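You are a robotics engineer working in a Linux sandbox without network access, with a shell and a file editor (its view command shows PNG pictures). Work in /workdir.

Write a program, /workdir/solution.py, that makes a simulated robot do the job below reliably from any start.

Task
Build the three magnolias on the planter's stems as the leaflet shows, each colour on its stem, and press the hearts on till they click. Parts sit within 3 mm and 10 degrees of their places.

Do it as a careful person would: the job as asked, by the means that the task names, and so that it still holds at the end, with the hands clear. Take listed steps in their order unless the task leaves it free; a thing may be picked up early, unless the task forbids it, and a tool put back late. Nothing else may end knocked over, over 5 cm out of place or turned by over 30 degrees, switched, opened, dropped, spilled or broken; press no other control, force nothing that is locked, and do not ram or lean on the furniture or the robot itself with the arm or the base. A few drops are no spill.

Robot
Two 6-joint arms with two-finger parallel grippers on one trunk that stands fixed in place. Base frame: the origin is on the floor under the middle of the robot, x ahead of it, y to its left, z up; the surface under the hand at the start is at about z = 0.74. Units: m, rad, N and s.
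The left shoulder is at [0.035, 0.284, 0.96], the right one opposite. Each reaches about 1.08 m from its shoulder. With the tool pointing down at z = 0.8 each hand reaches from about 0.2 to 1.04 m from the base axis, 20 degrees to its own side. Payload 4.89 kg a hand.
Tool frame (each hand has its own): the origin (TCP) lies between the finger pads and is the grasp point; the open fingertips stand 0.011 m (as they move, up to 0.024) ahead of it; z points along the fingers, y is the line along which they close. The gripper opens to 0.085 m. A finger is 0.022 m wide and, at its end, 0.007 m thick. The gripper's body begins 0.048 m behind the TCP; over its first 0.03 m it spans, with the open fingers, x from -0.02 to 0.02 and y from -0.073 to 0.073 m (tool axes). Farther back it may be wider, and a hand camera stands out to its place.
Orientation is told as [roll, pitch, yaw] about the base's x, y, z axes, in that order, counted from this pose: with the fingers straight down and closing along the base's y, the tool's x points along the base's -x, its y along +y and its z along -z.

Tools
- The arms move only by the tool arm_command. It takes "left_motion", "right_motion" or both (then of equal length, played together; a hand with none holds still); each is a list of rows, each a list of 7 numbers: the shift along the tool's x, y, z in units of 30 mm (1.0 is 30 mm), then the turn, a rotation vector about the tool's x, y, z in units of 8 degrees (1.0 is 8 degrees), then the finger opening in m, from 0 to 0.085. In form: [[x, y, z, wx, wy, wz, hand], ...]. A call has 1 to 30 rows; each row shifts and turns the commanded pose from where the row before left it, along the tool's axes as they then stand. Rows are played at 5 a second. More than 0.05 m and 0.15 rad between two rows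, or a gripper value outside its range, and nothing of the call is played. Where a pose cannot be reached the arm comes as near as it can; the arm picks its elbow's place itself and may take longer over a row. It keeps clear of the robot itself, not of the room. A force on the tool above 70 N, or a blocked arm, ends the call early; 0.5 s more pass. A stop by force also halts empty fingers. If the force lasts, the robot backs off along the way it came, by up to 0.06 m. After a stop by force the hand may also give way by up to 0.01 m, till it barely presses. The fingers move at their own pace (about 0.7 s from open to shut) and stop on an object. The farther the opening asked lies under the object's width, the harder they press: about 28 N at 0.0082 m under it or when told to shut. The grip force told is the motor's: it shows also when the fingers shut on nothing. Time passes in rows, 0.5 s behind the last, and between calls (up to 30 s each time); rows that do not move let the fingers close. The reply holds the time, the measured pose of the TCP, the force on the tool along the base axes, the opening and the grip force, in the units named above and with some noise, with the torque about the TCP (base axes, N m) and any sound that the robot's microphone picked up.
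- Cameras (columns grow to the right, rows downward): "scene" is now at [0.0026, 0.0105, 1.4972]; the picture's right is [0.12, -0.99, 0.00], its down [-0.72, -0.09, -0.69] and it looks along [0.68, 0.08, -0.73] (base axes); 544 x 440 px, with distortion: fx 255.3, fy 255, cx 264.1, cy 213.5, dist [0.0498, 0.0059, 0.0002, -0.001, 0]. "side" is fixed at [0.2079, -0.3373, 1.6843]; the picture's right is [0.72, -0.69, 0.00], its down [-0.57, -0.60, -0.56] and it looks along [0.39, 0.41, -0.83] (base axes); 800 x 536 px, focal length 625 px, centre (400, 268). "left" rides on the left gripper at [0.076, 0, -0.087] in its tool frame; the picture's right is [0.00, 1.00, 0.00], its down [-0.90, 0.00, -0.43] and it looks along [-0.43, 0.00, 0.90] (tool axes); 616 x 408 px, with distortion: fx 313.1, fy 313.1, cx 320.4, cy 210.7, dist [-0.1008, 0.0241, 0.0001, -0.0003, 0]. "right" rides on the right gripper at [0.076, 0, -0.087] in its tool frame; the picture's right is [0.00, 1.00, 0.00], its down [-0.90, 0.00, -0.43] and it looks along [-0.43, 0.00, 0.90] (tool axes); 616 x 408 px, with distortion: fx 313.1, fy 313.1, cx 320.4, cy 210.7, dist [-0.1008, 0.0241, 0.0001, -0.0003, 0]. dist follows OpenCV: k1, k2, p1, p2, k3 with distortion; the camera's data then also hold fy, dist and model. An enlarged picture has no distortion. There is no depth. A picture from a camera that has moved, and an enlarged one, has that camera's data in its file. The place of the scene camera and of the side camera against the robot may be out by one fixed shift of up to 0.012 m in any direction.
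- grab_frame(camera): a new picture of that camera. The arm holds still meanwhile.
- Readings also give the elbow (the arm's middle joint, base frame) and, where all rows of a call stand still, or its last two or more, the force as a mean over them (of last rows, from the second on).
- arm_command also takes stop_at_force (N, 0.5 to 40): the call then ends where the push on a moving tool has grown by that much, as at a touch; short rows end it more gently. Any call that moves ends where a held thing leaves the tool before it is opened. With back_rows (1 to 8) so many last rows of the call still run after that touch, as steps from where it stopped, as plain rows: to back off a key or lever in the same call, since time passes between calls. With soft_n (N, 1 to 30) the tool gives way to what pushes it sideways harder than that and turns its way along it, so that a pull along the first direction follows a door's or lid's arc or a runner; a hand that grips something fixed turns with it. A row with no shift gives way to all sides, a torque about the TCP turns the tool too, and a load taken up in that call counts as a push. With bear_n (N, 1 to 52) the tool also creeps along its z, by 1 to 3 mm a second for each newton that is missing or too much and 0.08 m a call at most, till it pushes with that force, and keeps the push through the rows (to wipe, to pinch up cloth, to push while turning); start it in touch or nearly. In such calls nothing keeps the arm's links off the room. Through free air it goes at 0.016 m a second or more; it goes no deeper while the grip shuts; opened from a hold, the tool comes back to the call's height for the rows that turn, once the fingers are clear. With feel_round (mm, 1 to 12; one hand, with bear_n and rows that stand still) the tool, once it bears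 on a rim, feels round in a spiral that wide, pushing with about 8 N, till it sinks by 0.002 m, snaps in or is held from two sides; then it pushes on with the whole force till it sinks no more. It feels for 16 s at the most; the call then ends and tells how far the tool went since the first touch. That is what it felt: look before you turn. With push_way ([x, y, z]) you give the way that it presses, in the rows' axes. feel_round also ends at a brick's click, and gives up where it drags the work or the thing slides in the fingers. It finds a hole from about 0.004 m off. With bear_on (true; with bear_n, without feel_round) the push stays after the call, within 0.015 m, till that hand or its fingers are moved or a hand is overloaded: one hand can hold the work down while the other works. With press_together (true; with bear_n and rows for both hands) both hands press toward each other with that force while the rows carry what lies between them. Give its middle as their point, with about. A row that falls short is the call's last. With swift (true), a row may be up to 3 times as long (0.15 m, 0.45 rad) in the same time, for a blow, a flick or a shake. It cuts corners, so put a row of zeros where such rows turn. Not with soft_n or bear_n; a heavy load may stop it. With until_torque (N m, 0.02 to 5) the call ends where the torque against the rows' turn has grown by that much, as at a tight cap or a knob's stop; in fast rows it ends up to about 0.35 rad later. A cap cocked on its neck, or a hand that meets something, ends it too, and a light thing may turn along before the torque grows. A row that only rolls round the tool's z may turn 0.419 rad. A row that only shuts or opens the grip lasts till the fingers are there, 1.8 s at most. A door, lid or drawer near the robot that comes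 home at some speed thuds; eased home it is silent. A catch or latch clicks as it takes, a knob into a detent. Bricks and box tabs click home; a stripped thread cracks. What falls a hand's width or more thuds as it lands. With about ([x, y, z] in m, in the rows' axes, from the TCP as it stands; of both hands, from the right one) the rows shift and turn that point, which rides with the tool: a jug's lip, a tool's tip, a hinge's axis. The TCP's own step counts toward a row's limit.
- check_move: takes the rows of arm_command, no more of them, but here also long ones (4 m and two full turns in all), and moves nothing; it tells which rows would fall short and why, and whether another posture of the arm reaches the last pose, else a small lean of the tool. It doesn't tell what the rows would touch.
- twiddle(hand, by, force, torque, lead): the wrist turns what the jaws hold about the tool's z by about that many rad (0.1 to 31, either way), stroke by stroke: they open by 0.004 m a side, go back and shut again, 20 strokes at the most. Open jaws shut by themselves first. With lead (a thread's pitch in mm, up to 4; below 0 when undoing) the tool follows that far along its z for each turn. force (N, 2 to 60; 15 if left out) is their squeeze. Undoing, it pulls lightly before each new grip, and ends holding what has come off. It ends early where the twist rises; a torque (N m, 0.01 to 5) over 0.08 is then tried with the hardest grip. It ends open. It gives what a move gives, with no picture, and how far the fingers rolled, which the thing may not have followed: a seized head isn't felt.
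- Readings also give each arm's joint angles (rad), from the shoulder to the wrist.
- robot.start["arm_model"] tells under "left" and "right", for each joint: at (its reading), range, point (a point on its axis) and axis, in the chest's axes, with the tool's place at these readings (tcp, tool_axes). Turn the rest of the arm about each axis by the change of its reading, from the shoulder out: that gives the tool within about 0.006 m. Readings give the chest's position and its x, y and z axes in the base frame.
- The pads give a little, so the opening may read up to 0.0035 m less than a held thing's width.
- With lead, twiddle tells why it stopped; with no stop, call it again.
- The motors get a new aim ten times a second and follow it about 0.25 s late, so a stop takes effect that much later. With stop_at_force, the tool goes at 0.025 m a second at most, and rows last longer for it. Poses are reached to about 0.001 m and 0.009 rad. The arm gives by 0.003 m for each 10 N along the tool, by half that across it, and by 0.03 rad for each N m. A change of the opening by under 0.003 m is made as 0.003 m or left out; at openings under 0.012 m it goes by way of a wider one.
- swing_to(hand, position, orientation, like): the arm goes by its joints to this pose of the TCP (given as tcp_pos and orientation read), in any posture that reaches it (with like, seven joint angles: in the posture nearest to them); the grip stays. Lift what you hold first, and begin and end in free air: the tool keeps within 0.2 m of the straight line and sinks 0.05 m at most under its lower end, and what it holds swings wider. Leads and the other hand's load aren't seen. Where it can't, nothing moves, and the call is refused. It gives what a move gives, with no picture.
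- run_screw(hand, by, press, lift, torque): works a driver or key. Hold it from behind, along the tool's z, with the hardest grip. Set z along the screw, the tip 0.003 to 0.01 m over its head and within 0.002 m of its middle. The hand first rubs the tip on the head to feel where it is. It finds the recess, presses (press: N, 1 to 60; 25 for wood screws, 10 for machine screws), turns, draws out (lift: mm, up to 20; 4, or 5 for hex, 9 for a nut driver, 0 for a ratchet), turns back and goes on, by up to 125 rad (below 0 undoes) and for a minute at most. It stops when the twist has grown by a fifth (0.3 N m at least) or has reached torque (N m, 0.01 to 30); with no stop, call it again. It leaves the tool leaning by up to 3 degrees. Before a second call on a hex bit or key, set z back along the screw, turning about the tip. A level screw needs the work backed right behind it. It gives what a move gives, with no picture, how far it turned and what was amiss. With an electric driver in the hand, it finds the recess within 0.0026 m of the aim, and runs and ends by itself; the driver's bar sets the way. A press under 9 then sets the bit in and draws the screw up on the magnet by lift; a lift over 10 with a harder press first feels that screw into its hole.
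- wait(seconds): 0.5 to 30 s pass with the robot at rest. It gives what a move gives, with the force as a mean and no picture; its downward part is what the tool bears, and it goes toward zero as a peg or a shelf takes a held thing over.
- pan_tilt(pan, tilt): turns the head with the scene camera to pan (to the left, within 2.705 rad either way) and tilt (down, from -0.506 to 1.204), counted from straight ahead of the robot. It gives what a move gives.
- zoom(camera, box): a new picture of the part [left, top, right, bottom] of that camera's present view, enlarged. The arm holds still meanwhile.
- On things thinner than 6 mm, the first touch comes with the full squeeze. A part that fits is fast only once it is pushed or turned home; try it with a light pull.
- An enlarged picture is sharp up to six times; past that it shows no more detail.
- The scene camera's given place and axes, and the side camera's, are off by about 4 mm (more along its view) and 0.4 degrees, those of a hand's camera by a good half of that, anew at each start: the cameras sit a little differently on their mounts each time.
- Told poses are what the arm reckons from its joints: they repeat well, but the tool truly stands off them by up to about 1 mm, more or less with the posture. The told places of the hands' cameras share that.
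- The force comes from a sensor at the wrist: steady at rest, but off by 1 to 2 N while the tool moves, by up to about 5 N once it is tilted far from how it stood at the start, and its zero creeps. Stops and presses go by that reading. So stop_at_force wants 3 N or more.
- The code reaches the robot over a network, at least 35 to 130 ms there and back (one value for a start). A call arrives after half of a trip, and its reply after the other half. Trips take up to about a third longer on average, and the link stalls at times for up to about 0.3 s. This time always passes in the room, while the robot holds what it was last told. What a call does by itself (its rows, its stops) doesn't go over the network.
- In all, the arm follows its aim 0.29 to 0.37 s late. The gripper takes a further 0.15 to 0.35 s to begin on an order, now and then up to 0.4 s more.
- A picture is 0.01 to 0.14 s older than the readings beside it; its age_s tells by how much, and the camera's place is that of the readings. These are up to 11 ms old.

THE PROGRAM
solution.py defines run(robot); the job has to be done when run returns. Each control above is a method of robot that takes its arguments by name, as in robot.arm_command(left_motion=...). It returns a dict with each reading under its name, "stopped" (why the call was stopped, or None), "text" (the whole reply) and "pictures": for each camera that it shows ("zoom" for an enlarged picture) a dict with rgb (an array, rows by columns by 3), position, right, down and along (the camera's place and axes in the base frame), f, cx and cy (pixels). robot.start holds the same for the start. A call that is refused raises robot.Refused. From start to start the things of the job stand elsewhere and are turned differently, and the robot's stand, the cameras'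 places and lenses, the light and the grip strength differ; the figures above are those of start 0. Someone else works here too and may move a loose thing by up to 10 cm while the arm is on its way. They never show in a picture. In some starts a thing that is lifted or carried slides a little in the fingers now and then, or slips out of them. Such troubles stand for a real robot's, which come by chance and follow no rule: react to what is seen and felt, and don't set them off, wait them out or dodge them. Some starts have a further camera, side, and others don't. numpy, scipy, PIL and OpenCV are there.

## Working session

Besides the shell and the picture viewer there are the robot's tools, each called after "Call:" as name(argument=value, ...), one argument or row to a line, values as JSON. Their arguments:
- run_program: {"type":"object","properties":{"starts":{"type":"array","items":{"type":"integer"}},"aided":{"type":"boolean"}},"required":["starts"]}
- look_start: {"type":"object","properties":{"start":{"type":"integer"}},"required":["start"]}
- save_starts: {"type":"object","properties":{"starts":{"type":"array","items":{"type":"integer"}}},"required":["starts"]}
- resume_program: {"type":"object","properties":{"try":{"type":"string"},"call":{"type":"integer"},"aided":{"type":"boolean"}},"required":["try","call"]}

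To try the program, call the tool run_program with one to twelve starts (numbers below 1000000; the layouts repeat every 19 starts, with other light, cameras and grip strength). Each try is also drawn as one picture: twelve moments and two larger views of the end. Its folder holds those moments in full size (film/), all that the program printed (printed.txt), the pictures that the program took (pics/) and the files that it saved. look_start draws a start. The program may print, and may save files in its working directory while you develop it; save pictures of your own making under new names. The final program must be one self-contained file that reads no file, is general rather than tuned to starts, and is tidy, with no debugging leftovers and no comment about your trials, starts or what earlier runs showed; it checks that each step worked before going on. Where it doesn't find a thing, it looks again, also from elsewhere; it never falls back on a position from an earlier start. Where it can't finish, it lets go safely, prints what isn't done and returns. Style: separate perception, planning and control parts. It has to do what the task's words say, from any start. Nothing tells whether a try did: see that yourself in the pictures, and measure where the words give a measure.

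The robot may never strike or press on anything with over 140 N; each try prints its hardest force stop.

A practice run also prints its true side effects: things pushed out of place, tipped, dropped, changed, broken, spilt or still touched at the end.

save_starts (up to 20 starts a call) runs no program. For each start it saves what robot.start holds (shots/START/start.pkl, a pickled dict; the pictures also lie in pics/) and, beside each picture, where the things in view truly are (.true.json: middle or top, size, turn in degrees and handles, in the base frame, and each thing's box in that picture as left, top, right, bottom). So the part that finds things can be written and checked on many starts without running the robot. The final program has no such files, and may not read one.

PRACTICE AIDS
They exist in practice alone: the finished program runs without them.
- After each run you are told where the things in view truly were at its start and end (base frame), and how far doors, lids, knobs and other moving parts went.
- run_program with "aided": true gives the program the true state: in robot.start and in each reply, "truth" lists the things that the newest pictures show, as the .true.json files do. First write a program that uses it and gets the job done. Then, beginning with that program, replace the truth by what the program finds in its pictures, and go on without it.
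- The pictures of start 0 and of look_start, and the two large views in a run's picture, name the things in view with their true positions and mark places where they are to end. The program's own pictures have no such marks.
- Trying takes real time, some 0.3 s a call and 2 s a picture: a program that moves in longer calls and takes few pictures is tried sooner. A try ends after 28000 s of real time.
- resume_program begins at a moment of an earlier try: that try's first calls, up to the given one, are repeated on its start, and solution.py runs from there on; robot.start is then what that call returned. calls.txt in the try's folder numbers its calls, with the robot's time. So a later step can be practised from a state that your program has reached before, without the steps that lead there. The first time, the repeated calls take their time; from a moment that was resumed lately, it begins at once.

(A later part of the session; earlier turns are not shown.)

```bash
cd /workdir && cat src/h_job.py
```

```text
# ======================================================================================
# The job
# ======================================================================================

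LOOK_DISTANCE, SEARCH_DISTANCE = 0.07, 0.19
SURVEY_HEIGHT = TABLE + 0.36
REST = {"left": (0.45, 0.57), "right": (0.45, -0.57)}
SURVEY = (("right", (0.52, -0.18), 0), ("right", (0.79, -0.18), 0), ("left", (0.52, 0.52), 0),
          ("left", (0.79, 0.52), 0), ("left", (0.79, 0.18), 0), ("left", (0.52, 0.18), 0))
WIDER_SURVEY = (("right", (0.75, -0.45), 0), ("right", (0.5, -0.4), -60), ("right", (0.72, -0.02), 90),
                ("left", (0.86, 0.3), -90), ("left", (0.66, 0.75), 0), ("left", (0.42, 0.15), 0))
MOVES_PER_PART = 14
TURN_TOLERANCE = 4 * DEG


@dataclass
class Load:
    """A part in a hand, or about to be taken."""
    arm: Arm
    part: Part
    grip: Grip
    gap: float = None       # between the fingers, when they took it


class Job:
    def __init__(self, robot):
        self.arms = {name: Arm(robot, name) for name in ("left", "right")}
        self.resting = set()
        self.scene = self.planner = None
        self.load = None
        self.counted = 0        # how many parts the last survey accounted for
        self.mishaps = 0

    # ---- getting about

    def go(self, arm, goal, opening=None, without=None):
        """Brings a hand to a pose by a free way, with the other arm out of it."""
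        for other in self.arms.values():
            if other is not arm:
                self.rest(other)
        self.move_alone(arm, goal, opening, without)
        self.resting.discard(arm)

    def move_alone(self, arm, goal, opening=None, without=None):
        way = [arm.aim, goal]
        if self.scene:
            load, without = (self.load.grip.spheres(), self.load.part) if self.load else (None, without)
            widest = np.clip(max(arm.gap, opening or 0), 0.015, WIDE_OPEN)
            way = self.planner.route(arm.name, arm.aim, goal, widest, load, without)
            if way is None:
                raise Mishap(f"there is no free way for the {arm.name} arm")
        arm.travel(way[1:], opening)

    def rest(self, arm):
        if arm not in self.resting:
            self.move_alone(arm, np.array([*REST[arm.name], SURVEY_HEIGHT, 0, 0, 0]))
            self.resting.add(arm)

    def go_to_look(self, arm, pose, without=None):
        """Opens the hand wide only on arrival, unless there is room for it all the way."""
        try:
            self.go(arm, pose, WIDE_OPEN, without)
        except Mishap:
            if arm.reply["stopped"]:
                raise
            self.go(arm, pose, None, without)
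            arm.set_fingers(WIDE_OPEN)

    # ---- looking

    def survey(self, stations):
        """Pictures of the table from high above, each with the arm that took it."""
        shots = []
        for name, (x, y), yaw in stations:
            arm = self.arms[name]
            self.go_to_look(arm, np.array([x, y, SURVEY_HEIGHT, 0, 0, yaw * DEG]))
            shots.append((arm, tool_axes(arm.pose), arm.shot()))
        return shots

    def take_stock(self, pictures):
        """Makes the scene anew from pictures. False if they do not show the planter."""
        built = self.scene.built if self.scene else set()
        planter = find_planter(pictures, self.scene.planter if built else None)
        if planter is None:
            return False
        scene = Scene(planter, find_leaflet(pictures, planter), built=built)
        pictures = [scene.mask_fixtures(picture) for picture in pictures]
        strays = [part for part in self.scene.parts if part.stray] if self.scene else []
        seen = merged(strays + [part for picture in pictures for part in find_parts(picture)])
        for kind in STEPS:
            scene.parts += [part for part in seen if part.kind is kind][:len(STEMS)]
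        scene.map_table(pictures)
        self.scene = scene
        self.planner = Planner(scene, {name: arm.reach for name, arm in self.arms.items()})
        return True

    def look_round(self):
        """Surveys the table, from more places if something is missing."""
        shots = self.survey(SURVEY)
        if not self.take_stock([shot[2] for shot in shots]) or not self.scene.complete:
            shots += self.survey(WIDER_SURVEY)
            if not self.take_stock([shot[2] for shot in shots]):
                raise Mishap("the planter is not to be seen")
        self.counted = self.scene.count
        return shots

    def search(self, part):
        """Looks from several sides for a part that may have fallen, and notes how it lies."""
        if part in self.scene.parts:
            self.scene.parts.remove(part)
        point = np.r_[part.foot[:2], TABLE + 0.07]
        arm = min(self.arms.values(), key=lambda arm: spacing(arm.reach.shoulder, point))
        pictures = []
        for turn in (-80, -30, 30, 80):
            like = pose_at(point, arm.reach.bearing(point) + turn * DEG)
            for pose in self.planner.look_poses(arm.name, point, SEARCH_DISTANCE, like):
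                self.go_to_look(arm, pose)
                pictures.append(arm.shot())
        if found := find_again(pictures, part, self.scene):
            part.foot, part.axes, part.match = found.foot, found.axes, found.match
            self.scene.parts.append(part)

    def look_at(self, arm, part, like):
        """Looks at a loose part from close by and notes where it is. False if it has moved."""
        before, others = copy(part), [other for other in self.scene.parts if other is not part]
        for distance, times in ((LOOK_DISTANCE, 3.0), (0.22, 5.5)):
            found = []
            for pose in self.planner.look_poses(arm.name, part.middle, distance, like, without=part):
                self.go_to_look(arm, pose)
                found = [seen for seen in find_parts(self.scene.mask_fixtures(arm.shot()), (part.kind,))
                         if seen.colour == part.colour and all(spacing(seen.middle, o.middle) > 0.015 for o in others)]
            if found:
                break
        else:
            raise Mishap(f"the {part.kind.name} is not where it was")
        seen = min(found, key=lambda seen: spacing(seen.middle, part.middle))
        near = spacing(seen.middle, before.middle) < 0.015
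        if near and part.kind is HEART:
            seen = fit_heart(Picture(arm.close_up(seen.middle, times), []), seen.middle)
        elif near:
            hub = seen.foot + UP * HUB_HEIGHT
            seen.foot = locate_hub(arm.close_up(hub), hub, 4 * MM)[0] - UP * HUB_HEIGHT
        period = 2 * np.pi / max(part.kind.petals, 1)
        turned = wrap(seen.turn - before.turn, period) if seen.lying or part.kind.petals else 0.0
        same_stance = abs(seen.axes[2, 2] - before.axes[2, 2]) < 0.3
        part.foot, part.axes = seen.foot, turn_about_z(turned) @ part.axes if same_stance else seen.axes
        return near and same_stance and abs(turned) < 12 * DEG

    def calibrate(self, arm):
        """Measures how the hand's camera really sits, by looking at one hub from several sides."""
        def stations(ring):
            bearing = arm.reach.bearing(ring.foot)
            return np.array([pose_at(ring.foot + UP * HUB_HEIGHT, bearing + turn * DEG, 0, (0, shift, LOOK_DISTANCE))
                             for turn, shift in ((-70, 0), (70, -0.03), (70, 0.03))])

        def suits(ring):
            return Obstacles(self.scene).clearance(arm.reach, stations(ring), WIDE_OPEN).min() > 0.015

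        for _ in range(4):
            rings = [part for part in self.scene.parts if part.kind in (LEAF, LARGE) and part.upright and suits(part)]
            if not rings:
                return
            ring = min(rings, key=lambda part: (part.colour == "white", spacing(part.foot, self.scene.seat(LEAF, STEMS[1]))))
            try:
                if not self.look_at(arm, ring, stations(ring)[0]):
                    continue
                views, places, tools = [], [], []
                for pose in stations(ring):
                    self.go_to_look(arm, pose)
                    views.append(arm.close_up(ring.foot + UP * HUB_HEIGHT))
                    places.append(locate_hub(views[-1], ring.foot + UP * HUB_HEIGHT, 11 * MM)[0])
                    tools.append(tool_axes(arm.pose))
            except Mishap as mishap:
                self.recover(mishap, ring)
                continue
            error, misfit = camera_error(views, places, tools)
            if misfit < 0.4 * MM and np.linalg.norm(error) < 0.012:
                arm.camera_error = arm.camera_error + error
                return

    def measure_pin(self, arm, stem, like):
        """Finds the tip of a stem's pin from two close looks, and corrects the planter's site by it."""
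        stack = HUB_HEIGHT * sum(on is stem for _, on in self.scene.built)
        for turn, within, times, off_height in ((0, 5 * MM, 6, 2.5 * MM), (40, 12 * MM, 4, 3.5 * MM), (-40, 12 * MM, 4, 4.5 * MM)):
            guess, views = self.scene.seat(LEAF, stem) + UP * PIN_LENGTH, []
            turned = np.r_[like[:5], like[5] + turn * DEG]
            for pose in self.planner.look_poses(arm.name, guess, LOOK_DISTANCE, turned, (-0.025, 0.025), stem):
                self.go_to_look(arm, pose)
                views.append(arm.close_up(guess - UP * (PIN_LENGTH - stack) / 3, times))
            if not views:
                continue
            places, edges = zip(*(locate_tip(view, guess, stack, within) for view in views))
            tip, miss = meeting_point(views, places)
            if miss < 0.6 * MM and abs(tip[2] - stem.top) < off_height and min(edges) > PLAIN_EDGES:
                planter, shift = self.scene.planter, (tip + np.mean(places, 0)) / 2 - guess
                self.scene.planter = replace(planter, x=planter.x + shift[0], y=planter.y + shift[1])
                return
        self.look_round()
        raise Mishap(f"the pin of the {stem.colour} flower's stem was not made out")

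    def inspect(self, arm, kind, stem):
        """Looks at a stem. Returns how far the part on it is turned from its place; None if it is not on."""
        foot = self.scene.seat(kind, stem)
        for pose in self.planner.look_poses(arm.name, np.r_[foot[:2], stem.top], LOOK_DISTANCE, arm.aim, without=stem):
            self.go_to_look(arm, pose)
        if kind is HEART:
            return 0.0 if shows_heart(arm.shot(), foot) else None
        view = arm.close_up(foot + UP * HUB_HEIGHT, 1.8)
        turn, distinct = mounted_turn(view, kind, foot)
        if distinct < 0.8 and spacing(locate_hub(view, foot + UP * HUB_HEIGHT, 7 * MM)[0], foot) > 2.5 * MM:
            return None
        return wrap(turn - self.scene.turn_on(kind, stem), 2 * np.pi / kind.petals)

    # ---- handling

    def carry_out(self, part, move):
        """Makes a move, unless a last look shows that it has to be planned again."""
        arm, grip, stem = self.arms[move.arm], move.grip, move.stem
        if stem:
            self.measure_pin(arm, stem, grip.pose_for(move.foot, move.axes, arm.reach))
        if not (part.stray or self.look_at(arm, part, grip.pose_for(part.foot, part.axes, arm.reach))):
            return
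        pose = grip.pose_for(part.foot, part.axes, arm.reach)
        self.go(arm, shifted(pose, part.way_out * PICK_LIFT), grip.opening, part)
        self.load = Load(arm, part, grip)
        self.load.grip, self.load.gap = grasp(arm, part, grip)
        if stem:
            self.mount(move)
        else:
            self.put_down(move)
            if part.stray:
                self.search(part)

    def attempt(self, part, move):
        try:
            self.carry_out(part, move)
        except Mishap as mishap:
            self.recover(mishap, part)

    def carry_to(self, foot, axes):
        arm, grip = self.load.arm, self.load.grip
        if arm.holds_something:
            self.go(arm, grip.pose_for(foot, axes, arm.reach))
        if not arm.holds_something:
            raise Mishap(f"the {grip.kind.name} has left the fingers")

    def put_down(self, move):
        arm, part, grip = self.load.arm, self.load.part, self.load.grip
        self.carry_to(move.foot + UP * PICK_LIFT, move.axes)
        set_down(arm, grip, move.foot[2])
        part.foot, part.axes, self.load = move.foot, move.axes, None

    def mount(self, move):
        """Brings the held part to its seat on a stem, lets go, and sees that it sits as it should."""
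        arm, part, grip, stem = self.load.arm, self.load.part, self.load.grip, move.stem
        tip = np.r_[self.scene.seat(part.kind, stem)[:2], stem.top]
        try:
            self.carry_to(tip + UP * STEM_LIFT, move.axes)
            if abs(arm.gap - self.load.gap) > 1.8 * MM:
                raise Mishap(f"the {part.kind.name} has shifted in the fingers")
            lower_part(arm, grip, stem.top + 4 * MM, stem.top + 4 * MM, TOUCH)
            arm.trim(grip.foot, tip)
            if part.kind is not HEART:
                thread(arm, grip, stem)
            seat_and_let_go(arm, grip, stem)
            seated = True
        except Mishap:
            if arm.holds_something or spacing(arm.pose, tip) > 0.04:
                raise
            let_go(arm, grip, max(stem.top + 0.07 - arm.aim[2], 0.01))
            seated = False
        part.foot, self.load = arm.pose[:3], None
        self.scene.parts.remove(part)
        self.settle(arm, move, seated)

    def settle(self, arm, move, seated):
        """Looks at a part on its stem, and takes it again while it is loose or turned wrongly."""
        kind, stem = move.grip.kind, move.stem
        self.scene.built.add((kind, stem))
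        for _ in range(5):
            error = self.inspect(arm, kind, stem)
            if error is None:
                self.scene.built.remove((kind, stem))
                raise Mishap(f"the {kind.name} is not on its stem")
            if seated and abs(error) < TURN_TOLERANCE:
                return
            stroke = np.clip(error, -20 * DEG, 20 * DEG)
            foot = self.scene.seat(kind, stem) + UP * (6 * MM if kind is HEART else 0)
            pose = move.grip.pose_for(foot, turn_about_z(stroke / 2) @ move.axes, arm.reach)
            self.go(arm, shifted(pose, UP * (stem.top - foot[2] + STEM_LIFT)), move.grip.opening, stem)
            seated = reseat(arm, move.grip, stem, foot, -stroke)

    def recover(self, mishap, part):
        """After a mishap with a part: sets it down if it is still held, and looks for whatever is not accounted for."""
        print(f"Trying again: {mishap}.")
        for _ in range(3):
            if self.load:
                self.unload()
        if self.load:
            self.release()
        if part in self.scene.parts or self.scene.count < self.counted:
            self.search(part)
        self.mishaps += 1
        if self.mishaps % 3 == 0 or self.scene.count < self.counted:
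            self.look_round()

    def unload(self):
        """Empties the hand, at a free place on the table if it has not lost its load already."""
        arm, part, grip = self.load.arm, self.load.part, self.load.grip
        if not arm.holds_something and arm.opening == 0:
            part.foot = arm.pose[:3]
            arm.set_fingers(grip.opening)
        on_pins = [stem.top + 0.06 - arm.aim[2] for stem in STEMS if spacing(arm.aim, self.scene.seat(LEAF, stem)) < 0.03]
        arm.rise(max([0.02, *on_pins]), -tool_axes(arm.aim)[:, 2] if arm.opening else UP)
        if arm.opening > 0:
            self.load = None
        elif move := self.planner.put_away(arm.name, part, grip):
            try:
                self.put_down(move)
            except Mishap:
                self.scene.usable &= np.linalg.norm(CELLS - move.foot[:2], axis=2) > 0.06

    def release(self):
        """Lowers the load where it is till it rests on something, and lets go."""
        arm, part, grip = self.load.arm, self.load.part, self.load.grip
        arm.lower(TABLE + 0.02, TABLE + 0.04)
        part.foot, self.load = arm.pose[:3], None
        let_go(arm, grip, PICK_LIFT)

    def parts_for(self, kind, stem):
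        """The loose parts that can go on a stem next, the most urgent or handy first.

        If none is known, the table is surveyed again, and then the planter's sides are searched.
        """
        colour, seat = kind.colour or stem.colour, self.scene.seat(kind, stem)

        def suitable():
            return [part for part in self.scene.parts if part.kind is kind and part.colour == colour]

        if not suitable():
            self.look_round()
        sides = self.scene.planter.point(grid([other.along for other in STEMS], [-0.1, 0.1], [0.0]))
        for place in sorted(sides, key=lambda place: spacing(place, seat)):
            if not suitable():
                self.search(Part(kind, colour, place, np.eye(3)))
        return sorted(suitable(), key=lambda part: (not part.stray, -round(part.axes[2, 2]), spacing(part.foot, seat)))

    def build(self, kind, stem):
        """Gets one part onto its stem. False if that cannot be done."""
        self.mishaps, begun = 0, None
        for _ in range(MOVES_PER_PART):
            parts = sorted(self.parts_for(kind, stem), key=lambda part: part is not begun)
            for begun in parts:
                if move := self.planner.next_move(begun, stem):
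                    self.attempt(begun, move)
                    break
            else:
                if not parts or self.mishaps >= 3:
                    return False
                self.recover(Mishap(f"no way to take the {kind.name} was found"), begun)
            if (kind, stem) in self.scene.built:
                return True
        return False

    def clear_round_planter(self):
        """Moves aside the parts that the flowers would be in the way of later."""
        for _ in range(8):
            part = next((part for part in self.scene.parts
                         if part.stray or (part.kind is not LEAF and self.planner.is_hemmed_in(part))), None)
            move = part and self.planner.move_aside(part)
            if move is None:
                return
            self.attempt(part, move)

    def do(self):
        shots = self.look_round()
        for arm in self.arms.values():
            self.calibrate(arm)
        for arm, tool, picture in shots:
            picture.view.position += tool @ arm.camera_error
        self.scene.planter = fit_planter([shot[2] for shot in shots], astuple(self.scene.planter))[0]
        self.clear_round_planter()
        for _ in range(2):
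            stems = STEMS
            for kind in STEPS:
                stems = [stem for stem in stems if (kind, stem) in self.scene.built or self.build(kind, stem)]

    def finish(self):
        """Lets go, takes the hands away and tells what is not done."""
        if self.load:
            self.release()
        for arm in self.arms.values():
            try:
                self.rest(arm)
            except Mishap as mishap:
                print(f"The {arm.name} arm stays where it is: {mishap}.")
        built = self.scene.built if self.scene else ()
        missing = [f"{kind.name} of the {stem.colour} flower" for kind in STEPS for stem in STEMS
                   if (kind, stem) not in built]
        print("Not done: " + ", ".join(missing) + "." if missing else "All three magnolias are built.")


def run(robot):
    job = Job(robot)
    try:
        job.do()
    except (Mishap, robot.Refused) as trouble:
        print(f"Giving up: {trouble}.")
    job.finish()
```

```bash
cd /workdir && cat src/a_head.py src/b_kit.py src/c_geom.py src/d_see.py
```

```text
"""Build three magnolias on the planter's stems, as the leaflet shows.

The file has five parts: the kit's data, geometry, perception, planning and control; the job
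at the end puts them together. Lengths are in metres, angles in radians, places in the base frame.
"""
from copy import copy
from dataclasses import astuple, dataclass, field, replace
from functools import partial

import cv2
import numpy as np
from scipy import ndimage
from scipy.spatial import ConvexHull
from scipy.spatial.transform import Rotation

MM = 0.001
DEG = np.pi / 180
UP = np.array([0.0, 0.0, 1.0])



# ======================================================================================
# The kit, and the plan on its leaflet
# ======================================================================================
# A part's frame has its origin in the middle of the part's foot, z along the bore and x along a
# petal. The planter's frame has x along the row of stems, from the short one to the medium one.

TABLE = 0.74
PLANTER_SIZE = np.array([0.32, 0.08, 0.052])
GRASS_SIZE = np.array([0.308, 0.068, 0.051])
LEAFLET_WIDTH, LEAFLET_HEIGHT, LEAFLET_DEPTH, LEAFLET_LEAN = 0.42, 0.265, 0.195, 27 * DEG
PIN_LENGTH, PIN_RADIUS = 44 * MM, 2.55 * MM
HUB_HEIGHT, HUB_RADIUS, BORE_RADIUS = 12 * MM, 7.6 * MM, 2.9 * MM
CUP_HEIGHT = 11.5 * MM
HEART_STANCES = np.array([0, 90, 122, 180]) * DEG     # on its foot, its side, its dome's flank, its head


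@dataclass(frozen=True)
class Kind:
    """One of the four sorts of parts."""
    name: str
    colour: str             # empty if it comes in the flowers' three colours
    seat: float             # height of its foot over the stem's collar
    radius: float
    height: float
    finger_height: float    # how high over its foot the fingertips hold it
    opening: float          # how far the fingers stand open around it
    petals: int = 0
    petal: tuple = ()       # half width, skew, bluntness, rise and curl of a petal
    turns: tuple = (0, 0, 0)    # its turn against the planter on each stem, in degrees


LEAF = Kind("leaf trio", "green", 0.0, 58.6 * MM, 12 * MM, 4.7 * MM, 21 * MM,
            3, (18.4 * MM, 0.95, 0.83, 6 * MM, 1), (30, 90, 150))
LARGE = Kind("large petal ring", "", 12 * MM, 53.2 * MM, 23 * MM, 5.5 * MM, 21 * MM,
             6, (20 * MM, 1.26, 0.52, 20 * MM, 2), (0, 10, 20))
SMALL = Kind("small petal ring", "", 24 * MM, 39.4 * MM, 29 * MM, 6.8 * MM, 20 * MM,
             5, (16 * MM, 1.3, 0.52, 26 * MM, 3), (30.5, 39.5, 48.5))
HEART = Kind("heart", "heart", 36 * MM, 8.1 * MM, 22 * MM, 5 * MM, 24 * MM)
STEPS = (LEAF, LARGE, SMALL, HEART)


@dataclass(frozen=True)
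class Stem:
    index: int
    colour: str
    along: float            # its place along the planter
    collar: float           # height of its collar

    @property
    def top(self):
        return self.collar + PIN_LENGTH


STEMS = (Stem(0, "pink", -0.125, TABLE + 0.10),
         Stem(1, "white", 0.0, TABLE + 0.17),
         Stem(2, "yellow", 0.125, TABLE + 0.13))
ALL_BUILT = {(kind, stem) for kind in STEPS for stem in STEMS}


@dataclass(eq=False)
class Part:
    """A part as it was seen last."""
    kind: Kind
    colour: str
    foot: np.ndarray
    axes: np.ndarray
    match: float = 1.0      # how well the picture fitted it

    @property
    def upright(self):
        """Whether it stands on its foot on the bare table."""
        return self.axes[2, 2] > np.cos(4 * DEG) and self.foot[2] < TABLE + 2.5 * MM

    @property
    def upside_down(self):
        return self.axes[2, 2] < (-0.7 if self.kind is HEART else -0.1)

    @property
    def lying(self):
        return self.kind is HEART and not (self.upright or self.upside_down)

    @property
    def stray(self):
        """Whether it is a ring that leans, lies on something or has turned over."""
        return self.kind is not HEART and not self.upright

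    @property
    def overturned(self):
        return self.stray and self.upside_down

    @property
    def way_out(self):
        """The direction from which fingers come at it."""
        return self.axes[:, 2] * (-1 if self.upside_down else 1) if self.stray else UP

    @property
    def middle(self):
        return self.foot + self.axes[:, 2] * self.kind.height / 2

    @property
    def turn(self):
        """Heading of a petal; for a part that lies on its side, of its top."""
        pointer = self.axes[:, 2 if self.lying else 0]
        return np.arctan2(pointer[1], pointer[0])


@dataclass(frozen=True)
class Site:
    """Where something stands on the table, and how it is turned."""
    x: float
    y: float
    turn: float

    def point(self, local):
        return np.asarray(local) @ turn_about_z(self.turn).T + (self.x, self.y, TABLE)

    def local(self, points):
        return (np.asarray(points) - (self.x, self.y, TABLE)) @ turn_about_z(self.turn)
# ======================================================================================
# Geometry
# ======================================================================================
# A tool pose is six numbers: the TCP, a lean (a level rotation vector) and a yaw. The yaw is not
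# wrapped, so that poses can be interpolated without crossing the wrist's stop.

FINGERS_DOWN = np.diag([-1.0, 1.0, -1.0])


def heading(angle):
    return np.array([np.cos(angle), np.sin(angle), 0.0])


def wrap(angle, period=2 * np.pi):
    return (angle + period / 2) % period - period / 2


def unit(vector):
    return vector / np.linalg.norm(vector, axis=-1, keepdims=True)


def spacing(a, b):
    """Level distance between two places."""
    return float(np.hypot(a[0] - b[0], a[1] - b[1]))


def turn_about_z(angle):
    return Rotation.from_rotvec(np.multiply.outer(angle, UP)).as_matrix()


def swing(start, end):
    """The least rotation that turns one direction into another."""
    return Rotation.align_vectors([end], [start])[0].as_matrix()


def tool_axes(pose):
    """The tool's axes, as the columns of a matrix, for one pose or for many."""
    pose = np.asarray(pose)
    lean = np.stack([pose[..., 3], pose[..., 4], 0 * pose[..., 3]], -1)
    return Rotation.from_rotvec(lean).as_matrix() @ turn_about_z(pose[..., 5]) @ FINGERS_DOWN


def pose_of(tcp, axes, near_yaw):
    """The pose with these tool axes whose yaw lies nearest to near_yaw."""
    hinge = np.cross(-UP, axes[:, 2])
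    lean = hinge / np.sinc(np.arccos(np.clip(-axes[2, 2], -1, 1)) / np.pi)
    level = Rotation.from_rotvec(-lean).as_matrix() @ axes @ FINGERS_DOWN
    return np.r_[tcp, lean[:2], near_yaw + wrap(np.arctan2(level[1, 0], level[0, 0]) - near_yaw)]


def pose_at(point, yaw, pitch=0.0, in_tool=(0, 0, 0), roll=0.0):
    """The pose that brings the tool's point in_tool to point.

    A negative pitch points the fingers along the yaw's heading; the camera then lies behind them.
    """
    lean = pitch * heading(yaw + np.pi / 2) + roll * heading(yaw)
    pose = np.r_[point, lean[:2], yaw]
    pose[:3] -= tool_axes(pose) @ np.asarray(in_tool)
    return pose


def shifted(pose, shift):
    return np.r_[pose[:3] + shift, pose[3:]]


def between(waypoints, step, turn):
    """Poses along straight legs through the waypoints, at most step and turn apart."""
    poses = []
    for a, b in zip(waypoints[:-1], waypoints[1:]):
        change = b - a
        turned = np.linalg.norm(change[3:5]) + abs(change[5])
        count = int(np.ceil(max(np.linalg.norm(change[:3]) / step, turned / turn, 1)))
        poses.extend(a + change * k / count for k in range(1, count + 1))
    return np.array(poses)


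class View:
    """A picture together with its camera."""

    def __init__(self, picture, correction=(0, 0, 0)):
        self.rgb = picture["rgb"]
        self.position = np.asarray(picture["position"], float) + correction
        self.axes = np.array([picture["right"], picture["down"], picture["along"]], float)
        self.focal = np.array([picture["f"], picture.get("fy") or picture["f"]])
        self.centre = np.array([picture["cx"], picture["cy"]])
        distortion = picture.get("dist")
        self.distortion = np.zeros(5) if distortion is None else np.asarray(distortion, float)
        self.size = np.array(self.rgb.shape[1::-1])

    def project(self, points):
        """Pixels (column, row) of points; those that the lens cannot see land far outside."""
        local = (np.asarray(points) - self.position) @ self.axes.T
        flat = local[..., :2] / np.maximum(local[..., 2:], 1e-3)
        x, y = np.clip(flat[..., 0], -2, 2), np.clip(flat[..., 1], -2, 2)
        k1, k2, p1, p2, k3 = self.distortion
        r2 = x * x + y * y
        radial = 1 + r2 * (k1 + r2 * (k2 + r2 * k3))
        bent = np.stack([x * radial + 2 * p1 * x * y + p2 * (r2 + 2 * x * x),
                         y * radial + p1 * (r2 + 2 * y * y) + 2 * p2 * x * y], -1)
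        return bent * self.focal + self.centre

    def ray(self, pixel):
        flat = cv2.undistortPoints(((np.asarray(pixel, float) - self.centre) / self.focal).reshape(1, 1, 2),
                                   np.eye(3), self.distortion).ravel()
        return unit(np.r_[flat, 1.0] @ self.axes)

    def on_level(self, pixel, height):
        """The point at this height that the pixel shows."""
        ray = self.ray(pixel)
        return self.position + ray * (height - self.position[2]) / ray[2]

    def inside(self, pixels, margin=0):
        return np.all((pixels >= margin) & (pixels <= self.size - 1 - margin), axis=-1)

    def scale_at(self, point):
        """Pixels per metre at the point's distance."""
        return self.focal[0] / ((np.asarray(point) - self.position) @ self.axes[2])




# ======================================================================================
# Perception: colours and shapes
# ======================================================================================

def sample(image, pixels):
    """The image's values at (column, row) places, interpolated; zero outside."""
    places = np.clip(pixels, -9, 9999).astype(np.float32).reshape(-1, pixels.shape[-2], 2)
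    return cv2.remap(image, places, None, cv2.INTER_LINEAR).reshape(pixels.shape[:-1] + image.shape[2:])


def soften(mask, sigma=0.7):
    return cv2.GaussianBlur(mask.astype(np.float32), (0, 0), sigma)


def log_colours(rgb, sigma):
    """Red and blue against green, and green itself, all as logarithms."""
    logs = np.log(cv2.GaussianBlur(rgb.astype(np.float32), (0, 0), sigma) + 4)
    return logs[..., 0] - logs[..., 1], logs[..., 2] - logs[..., 1], logs[..., 1]


def table_colour(red, blue, light, usable):
    """The table is the bluest of the large, nearly grey surfaces in a picture."""
    edges = np.linspace(-0.35, 0.35, 71)
    counts = ndimage.gaussian_filter(np.histogram2d(red[usable], blue[usable], (edges, edges))[0], 1.2)
    peaks = np.argwhere((counts == ndimage.maximum_filter(counts, 5)) & (counts >= 0.2 * counts.max()))
    tint = edges[peaks[np.argmax(peaks[:, 1] - peaks[:, 0])]] + 0.005
    table = usable & (np.hypot(red - tint[0], blue - tint[1]) < 0.03)
    return [np.median(channel[table]) if table.any() else 0.0 for channel in (red, blue, light)]


class Picture:
    """A view whose pixels are sorted by their tint against the table's, whatever the light."""

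    def __init__(self, view, fingers):
        self.view = view
        self.clear = np.ones(view.rgb.shape[:2], np.float32)
        for finger in fingers:
            self.hide(finger)
        red, blue, light = log_colours(view.rgb, 0.8)
        burnt = view.rgb.max(axis=2) > 244
        usable = (self.clear > 0) & (light > np.log(40)) & ~burnt
        red, blue, light = (c - t for c, t in zip((red, blue, light), table_colour(red, blue, light, usable)))
        strength, hue = np.hypot(red, blue), np.degrees(np.arctan2(blue, red))

        def tinted(least, first, last):
            return (strength > least) & (first < hue) & (hue < last)

        pale = (tinted(0.06, -100, -20) & (light > -0.7)) | ((light > 0.33) & (burnt | (red - blue > 0.045)))
        self.masks = {"table": (strength < 0.05) & (light > -1.5) & ~pale,
                      "green": tinted(0.22, -145, -110), "grass": tinted(0.3, -110, -93),
                      "yellow": tinted(0.38, -88, -66), "pink": tinted(0.25, -2, 38),
                      "white": pale & (strength < 0.36),
                      "cup": tinted(0.3, -88, -50), "dome": tinted(0.2, -140, -88), "hub": tinted(0.2, -130, -80)}
        self.masks["heart"] = self.masks["cup"] | self.masks["dome"]
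        self.soft = {name: soften(mask) for name, mask in self.masks.items()}

    def hide(self, corners):
        """Marks what a convex thing with these corners covers."""
        ahead = (corners - self.view.position) @ self.view.axes[2] > 0.02
        if ahead.sum() > 2:
            hull = cv2.convexHull(self.view.project(corners[ahead]).astype(np.int32))
            cv2.fillConvexPoly(self.clear, hull, 0)

    def read(self, colour, points):
        """How much each point shows this colour, and whether it is in plain sight."""
        pixels = self.view.project(points)
        return sample(self.soft[colour], pixels), sample(self.clear, pixels)

    def contrast(self, colour, inner, outer):
        """For pairs of points: how much more the inner ones show the colour, and which count."""
        (inside, seen), (outside, also_seen) = self.read(colour, inner), self.read(colour, outer)
        return inside - outside, seen * also_seen


def weighted(values, weights, least=1e-6):
    """Weighted mean along the last axis; it fades where the weights add up to less than least."""
    return np.sum(values * weights, -1) / np.maximum(np.sum(weights, -1), least)


def best_of(score, guesses):
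    scores = np.concatenate([score(guesses[i:i + 500]) for i in range(0, len(guesses), 500)])
    return guesses[np.argmax(scores)], float(scores.max())


def grid(*ranges):
    return np.stack(np.meshgrid(*ranges, indexing="ij"), -1).reshape(-1, len(ranges))


def climb(score, start, steps, rounds=5):
    """Closes in on the best score by ever finer grids. The score takes many guesses at once."""
    pattern = grid(*[np.arange(-2, 3) if len(steps) < 4 else np.arange(-1, 2)] * len(steps))
    pattern = pattern[np.argsort(np.sum(pattern ** 2, 1), kind="stable")]
    best, value = np.asarray(start, float), 0.0
    for k in range(rounds):
        best, value = best_of(score, best + pattern * np.asarray(steps) * (0.5 if len(steps) < 4 else 0.75) ** k)
    return best, value


def stood(points, sites, height=TABLE):
    """The points of a shape, set up at each of many sites (x, y, turn)."""
    origins = np.c_[sites[:, :2], np.full(len(sites), height)]
    return points @ turn_about_z(sites[:, 2]).transpose(0, 2, 1) + origins[:, None]


def petal_outline(kind, count=14):
    """Points on a ring's outer edge, with their level normals."""
    half_width, skew, bluntness, rise, curl = kind.petal
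    t = np.linspace(0.12, 0.999, 400)
    edge = np.c_[6 * MM + (kind.radius - 6 * MM) * t, half_width * np.sin(np.pi * t ** skew) ** bluntness,
                 2 * MM + rise * t ** curl]
    overlapped = np.flatnonzero(np.arctan2(edge[:, 1], edge[:, 0]) > 0.88 * np.pi / kind.petals)
    edge = edge[overlapped.max(initial=0):]
    tangent = np.gradient(edge, axis=0)
    length = np.cumsum(np.linalg.norm(tangent[:, :2], axis=1))
    chosen = np.searchsorted(length, (np.arange(count) + 0.5) / count * length[-1])
    half = np.stack([edge, unit(np.cross(UP, tangent))])[:, chosen]
    petal = np.concatenate([half, half * (1, -1, 1)], axis=1)
    return np.concatenate([petal @ turn_about_z(2 * np.pi * k / kind.petals).T for k in range(kind.petals)], axis=1)


def turned_solid(profile, count=32):
    """Points and normals of a solid of revolution; a profile row is height, radius, normal's slope."""
    rows = grid(np.arange(len(profile)), np.arange(count))
    height, radius, slope = np.array(profile, float)[rows[:, 0]].T
    outward = turn_about_z(2 * np.pi * (rows[:, 1] + rows[:, 0] % 2 / 2) / count)[:, :, 0]
    return (outward * radius[:, None] * MM + np.outer(height * MM, UP),
            outward * np.cos(slope * DEG)[:, None] + np.outer(np.sin(slope * DEG), UP))


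OUTLINES = {kind: petal_outline(kind) for kind in (LEAF, LARGE, SMALL)}
HEART_SHAPE = turned_solid([(0, 4, -88), (0, 8.1, -80), (0, 8.1, -55), (0, 8.1, -30), (1, 8.2, -5), (4, 8.5, -5),
                            (7, 8.7, -5), (10, 9, -5), (12, 8.7, 0), (15, 8.3, 14), (17.7, 7.2, 28),
                            (19.9, 5.6, 43), (21.6, 3.6, 60), (22.4, 1.6, 77)], 24)
HUB_FACE = turned_solid([(0, HUB_RADIUS / MM, 0), (0, BORE_RADIUS / MM, 0)], 40)
PIN_TIP = turned_solid([(-1.2, PIN_RADIUS / MM, 0), (0, 1.3, 90)], 90)[0]
PLAIN_HEART = 0.79      # how well a heart fits at least, when it is in plain sight
PLAIN_EDGES = 1.15      # how strong the edges of a pin or a hub are at least, when it is really there


def fit_ring(picture, kind, colour, near):
    """The ring of this kind and colour that best fits the picture near a place."""
    edge, normal = OUTLINES[kind]
    inner, outer = (np.concatenate([edge + side * d * normal for d in (1.8 * MM, 4 * MM)]) for side in (-1, 1))

    def score(sites):
        contrast, seen = picture.contrast(colour, stood(inner, sites), stood(outer, sites))
        return weighted(contrast, seen, 0.7 * len(inner))

    shifts = np.arange(-10, 11, 5) * MM
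    start, _ = best_of(score, grid(near[0] + shifts, near[1] + shifts, np.arange(0, 360 / kind.petals, 10) * DEG))
    (x, y, turn), match = climb(score, start, (2 * MM, 2 * MM, 3 * DEG), 4)
    return Part(kind, colour, np.array([x, y, TABLE]), turn_about_z(turn), match)


def resting(kind, places, axes):
    """The feet of parts with these axes that rest on the table, their middles over the places."""
    upward = axes[:, 2, 2] ** 4
    heights = TABLE + upward * kind.height / 2 + (1 - upward) * kind.radius
    return np.c_[places[:, :2], heights] - axes[:, :, 2] * kind.height / 2


def heart_frames(sites, tilt):
    """Feet and axes of hearts that rest at the sites, their tops tilted by this much from upright."""
    axes = turn_about_z(sites[:, 2]) @ Rotation.from_rotvec([0, tilt, 0]).as_matrix()
    return resting(HEART, sites, axes), axes


def fit_heart(picture, near):
    """The heart, in any of the stances that it can rest in, that best fits the picture near a place."""
    shape, normal = HEART_SHAPE
    view = picture.view
    across = 0.6 * MM + 1.1 / view.scale_at(near)
    is_cup, is_dome = shape[:, 2] < CUP_HEIGHT - MM, shape[:, 2] > CUP_HEIGHT + MM

    def score(sites, tilt):
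        feet, axes = heart_frames(sites, tilt)
        points, normals = shape @ axes.transpose(0, 2, 1) + feet[:, None], normal @ axes.transpose(0, 2, 1)
        facing = np.sum(normals * unit(view.position - points), -1)
        contrast, seen = picture.contrast("heart", points - across * normals, points + across * normals)
        outline = weighted(contrast * seen, np.exp(-(facing / 0.17) ** 2))
        colours = picture.read("cup", points)[0] * is_cup + picture.read("dome", points)[0] * is_dome
        return (outline + weighted(colours, np.maximum(facing - 0.05, 0) * (is_cup | is_dome))) / 2

    fits = []
    for tilt in HEART_STANCES:
        scorer = partial(score, tilt=tilt)
        turns = np.arange(0, 360 if np.sin(tilt) > 0.1 else 1, 20) * DEG
        shifts = np.arange(-2, 3, 2) * MM
        start, _ = best_of(scorer, grid(near[0] + shifts, near[1] + shifts, turns))
        site, match = climb(scorer, start, (MM, MM, 7 * DEG * np.sin(tilt)), 4)
        feet, axes = heart_frames(site[None], tilt)
        fits.append(Part(HEART, "heart", feet[0], axes[0], match))
    return max(fits, key=lambda part: part.match)


def shows_heart(picture, foot):
    """Whether the dome of a heart that stands there is to be seen."""
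    points, normals = HEART_SHAPE
    facing = (normals @ unit(picture.view.position - foot) > 0.4) & (points[:, 2] > CUP_HEIGHT)
    return picture.read("dome", foot + points[facing][None])[0].mean() > 0.6


def blobs(picture, colour, join):
    """The patches of a colour, each as its place on the table and the area that it covers."""
    view = picture.view
    mask = (picture.masks[colour] & (picture.clear > 0)).astype(np.uint8)
    mask = cv2.morphologyEx(mask, cv2.MORPH_OPEN, np.ones((3, 3), np.uint8))
    count, labels = cv2.connectedComponents(cv2.dilate(mask, np.ones((join, join), np.uint8)))
    for label, box in enumerate(ndimage.find_objects(labels), 1):
        rows, columns = np.nonzero((labels[box] == label) & (mask[box] > 0))
        pixel = columns.mean() + box[1].start, rows.mean() + box[0].start
        if view.ray(pixel)[2] < -0.6:
            place = view.on_level(pixel, TABLE + 0.01)
            yield place, len(rows) / view.scale_at(place) ** 2


def find_parts(picture, kinds=STEPS):
    """The loose parts of these kinds in a picture."""
    found = []
    view = picture.view
    join = int(0.014 * view.focal[0] / (view.position[2] - TABLE)) | 1
    for colour in ("green", "pink", "white", "yellow"):
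        sorts = [kind for kind in ((LEAF,) if colour == "green" else (LARGE, SMALL)) if kind in kinds]
        for place, area in blobs(picture, colour, join if colour == "green" else 1) if sorts else ():
            fits = [fit_ring(picture, kind, colour, place) for kind in sorts if 0.4 < area / kind.radius ** 2 < 5]
            found += sorted((fit for fit in fits if fit.match > 0.55), key=lambda fit: -fit.match)[:1]
    if HEART in kinds:
        for place, area in blobs(picture, "heart", 1):
            if 1.2e-4 < area < 7e-4 and all(spacing(place, ring.foot) > ring.kind.radius / 2 for ring in found):
                found += [fit for fit in [fit_heart(picture, place)] if fit.match > 0.72]
    return found


class Edges:
    """A view's edges, of whatever colours, at one fineness."""

    def __init__(self, view, near, across):
        self.view, self.across = view, across
        self.image = np.dstack(log_colours(view.rgb, max(1.2, 0.6 * across * view.scale_at(near))))

    def strength(self, points, normals):
        """How strong the edges are that run through the points, on average."""
        inner, outer = (self.view.project(points + side * self.across * normals) for side in (-1, 1))
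        step = sample(self.image, inner) - sample(self.image, outer)
        edges = np.log1p(np.hypot(step[..., 0], step[..., 1]) / 0.05) + 0.4 * np.log1p(abs(step[..., 2]) / 0.08)
        return np.mean(edges * (self.view.inside(inner) & self.view.inside(outer)), -1)


def locate(view, points, normals, guess, within):
    """Slides a shape's edges level round a guess till they lie on edges in the picture.

    Returns the place and how strong those edges are.
    """
    def scorer(across):
        edges = Edges(view, guess, across)
        return lambda shifts: edges.strength(points + guess + np.pad(shifts, ((0, 0), (0, 1)))[:, None], normals)

    shifts = np.arange(-within, within, 0.3 * MM)
    start, _ = best_of(scorer(0.3 * MM), grid(shifts, shifts))
    shift, strength = climb(scorer(0.15 * MM), start, (0.15 * MM, 0.15 * MM), 4)
    return guess + np.r_[shift, 0], strength


def mounted_turn(view, kind, foot):
    """How a ring is turned on its stem, and by how much its outline stands out from other turns."""
    edge, normal = OUTLINES[kind]
    edges = Edges(view, foot, 0.7 * MM)

    def score(sites):
        return edges.strength(stood(edge, sites, foot[2]), stood(normal, sites * (0, 0, 1), 0))

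    shifts = np.array([-1, 0, 1]) * MM
    sites = grid(foot[0] + shifts, foot[1] + shifts, np.arange(0, 360 / kind.petals, 1.5) * DEG)
    (_, _, turn), strength = climb(score, best_of(score, sites)[0], (0.4 * MM, 0.4 * MM, 0.6 * DEG), 3)
    return turn, strength - np.median(score(sites))


def pin_shape(view, tip):
    """The outline of a pin's upper end as the view shows it: points, counted from the tip, and normals."""
    ray = unit(tip - view.position)
    side = unit(np.cross(ray, UP))
    angles = np.linspace(-80, 80, 25) * DEG
    round_tip = np.outer(np.cos(angles), np.cross(side, ray)) + np.outer(np.sin(angles), side)
    way, depth = grid([-1, 1], np.linspace(1.5, 7, 12) * MM).T
    flanks = np.outer(way, side)
    points = np.r_[PIN_TIP[np.argmax(PIN_TIP @ round_tip.T, 0)], flanks * PIN_RADIUS - np.outer(depth, UP)]
    return points, np.r_[round_tip, flanks]


def locate_hub(view, guess, within):
    """The middle of the top of a ring's hub."""
    return locate(view, *HUB_FACE, guess, within)


def locate_tip(view, guess, stack, within):
    """The tip of a pin that has a stack of hubs, so high, on it.

    The top hub helps to find it, and stands in for a pin that is short or hard to see.
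    """
    points, normals = pin_shape(view, guess)
    if stack == 0:
        return locate(view, points, normals, guess, within)
    bare = UP * (PIN_LENGTH - stack)
    rough, _ = locate(view, np.r_[points, HUB_FACE[0] - bare], np.r_[normals, HUB_FACE[1]], guess, within)
    hub, hub_edges = locate_hub(view, rough - bare, 1.5 * MM)
    pin, pin_edges = locate(view, points, normals, rough, 1.5 * MM)
    plain = bare[2] > HUB_HEIGHT and pin_edges > 1.3 and (spacing(pin, hub) < 1.4 * MM or hub_edges < PLAIN_EDGES)
    return (pin, pin_edges) if plain else (hub + bare, hub_edges)


def meeting_point(views, places):
    """Where the sight lines from the views through the places meet, and how far they miss it."""
    rays = [unit(place - view.position) for view, place in zip(views, places)]
    across = [np.eye(3) - np.outer(ray, ray) for ray in rays]
    point = np.linalg.solve(sum(across), sum(a @ place for a, place in zip(across, places)))
    return point, max(np.linalg.norm(a @ (place - point)) for a, place in zip(across, places))


def camera_error(views, places, tools):
    """How far a hand's camera sits off its told place, in the tool's frame, and the misfit left.

    The places are where one point of known height appears from several turns of the tool.
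    """
    rows, values = [], []
    for view, place, axes in zip(views, places, tools):
        ray = unit(place - view.position)
        across = np.eye(3) - np.outer(ray, ray)
        rows.append(np.c_[across[:, :2], -across @ axes])
        values.append(across[:, :2] @ place[:2])
    rows, values = np.concatenate(rows), np.concatenate(values)
    solution = np.linalg.lstsq(rows, values, rcond=None)[0]
    return solution[2:], abs(rows @ solution - values).max()
```

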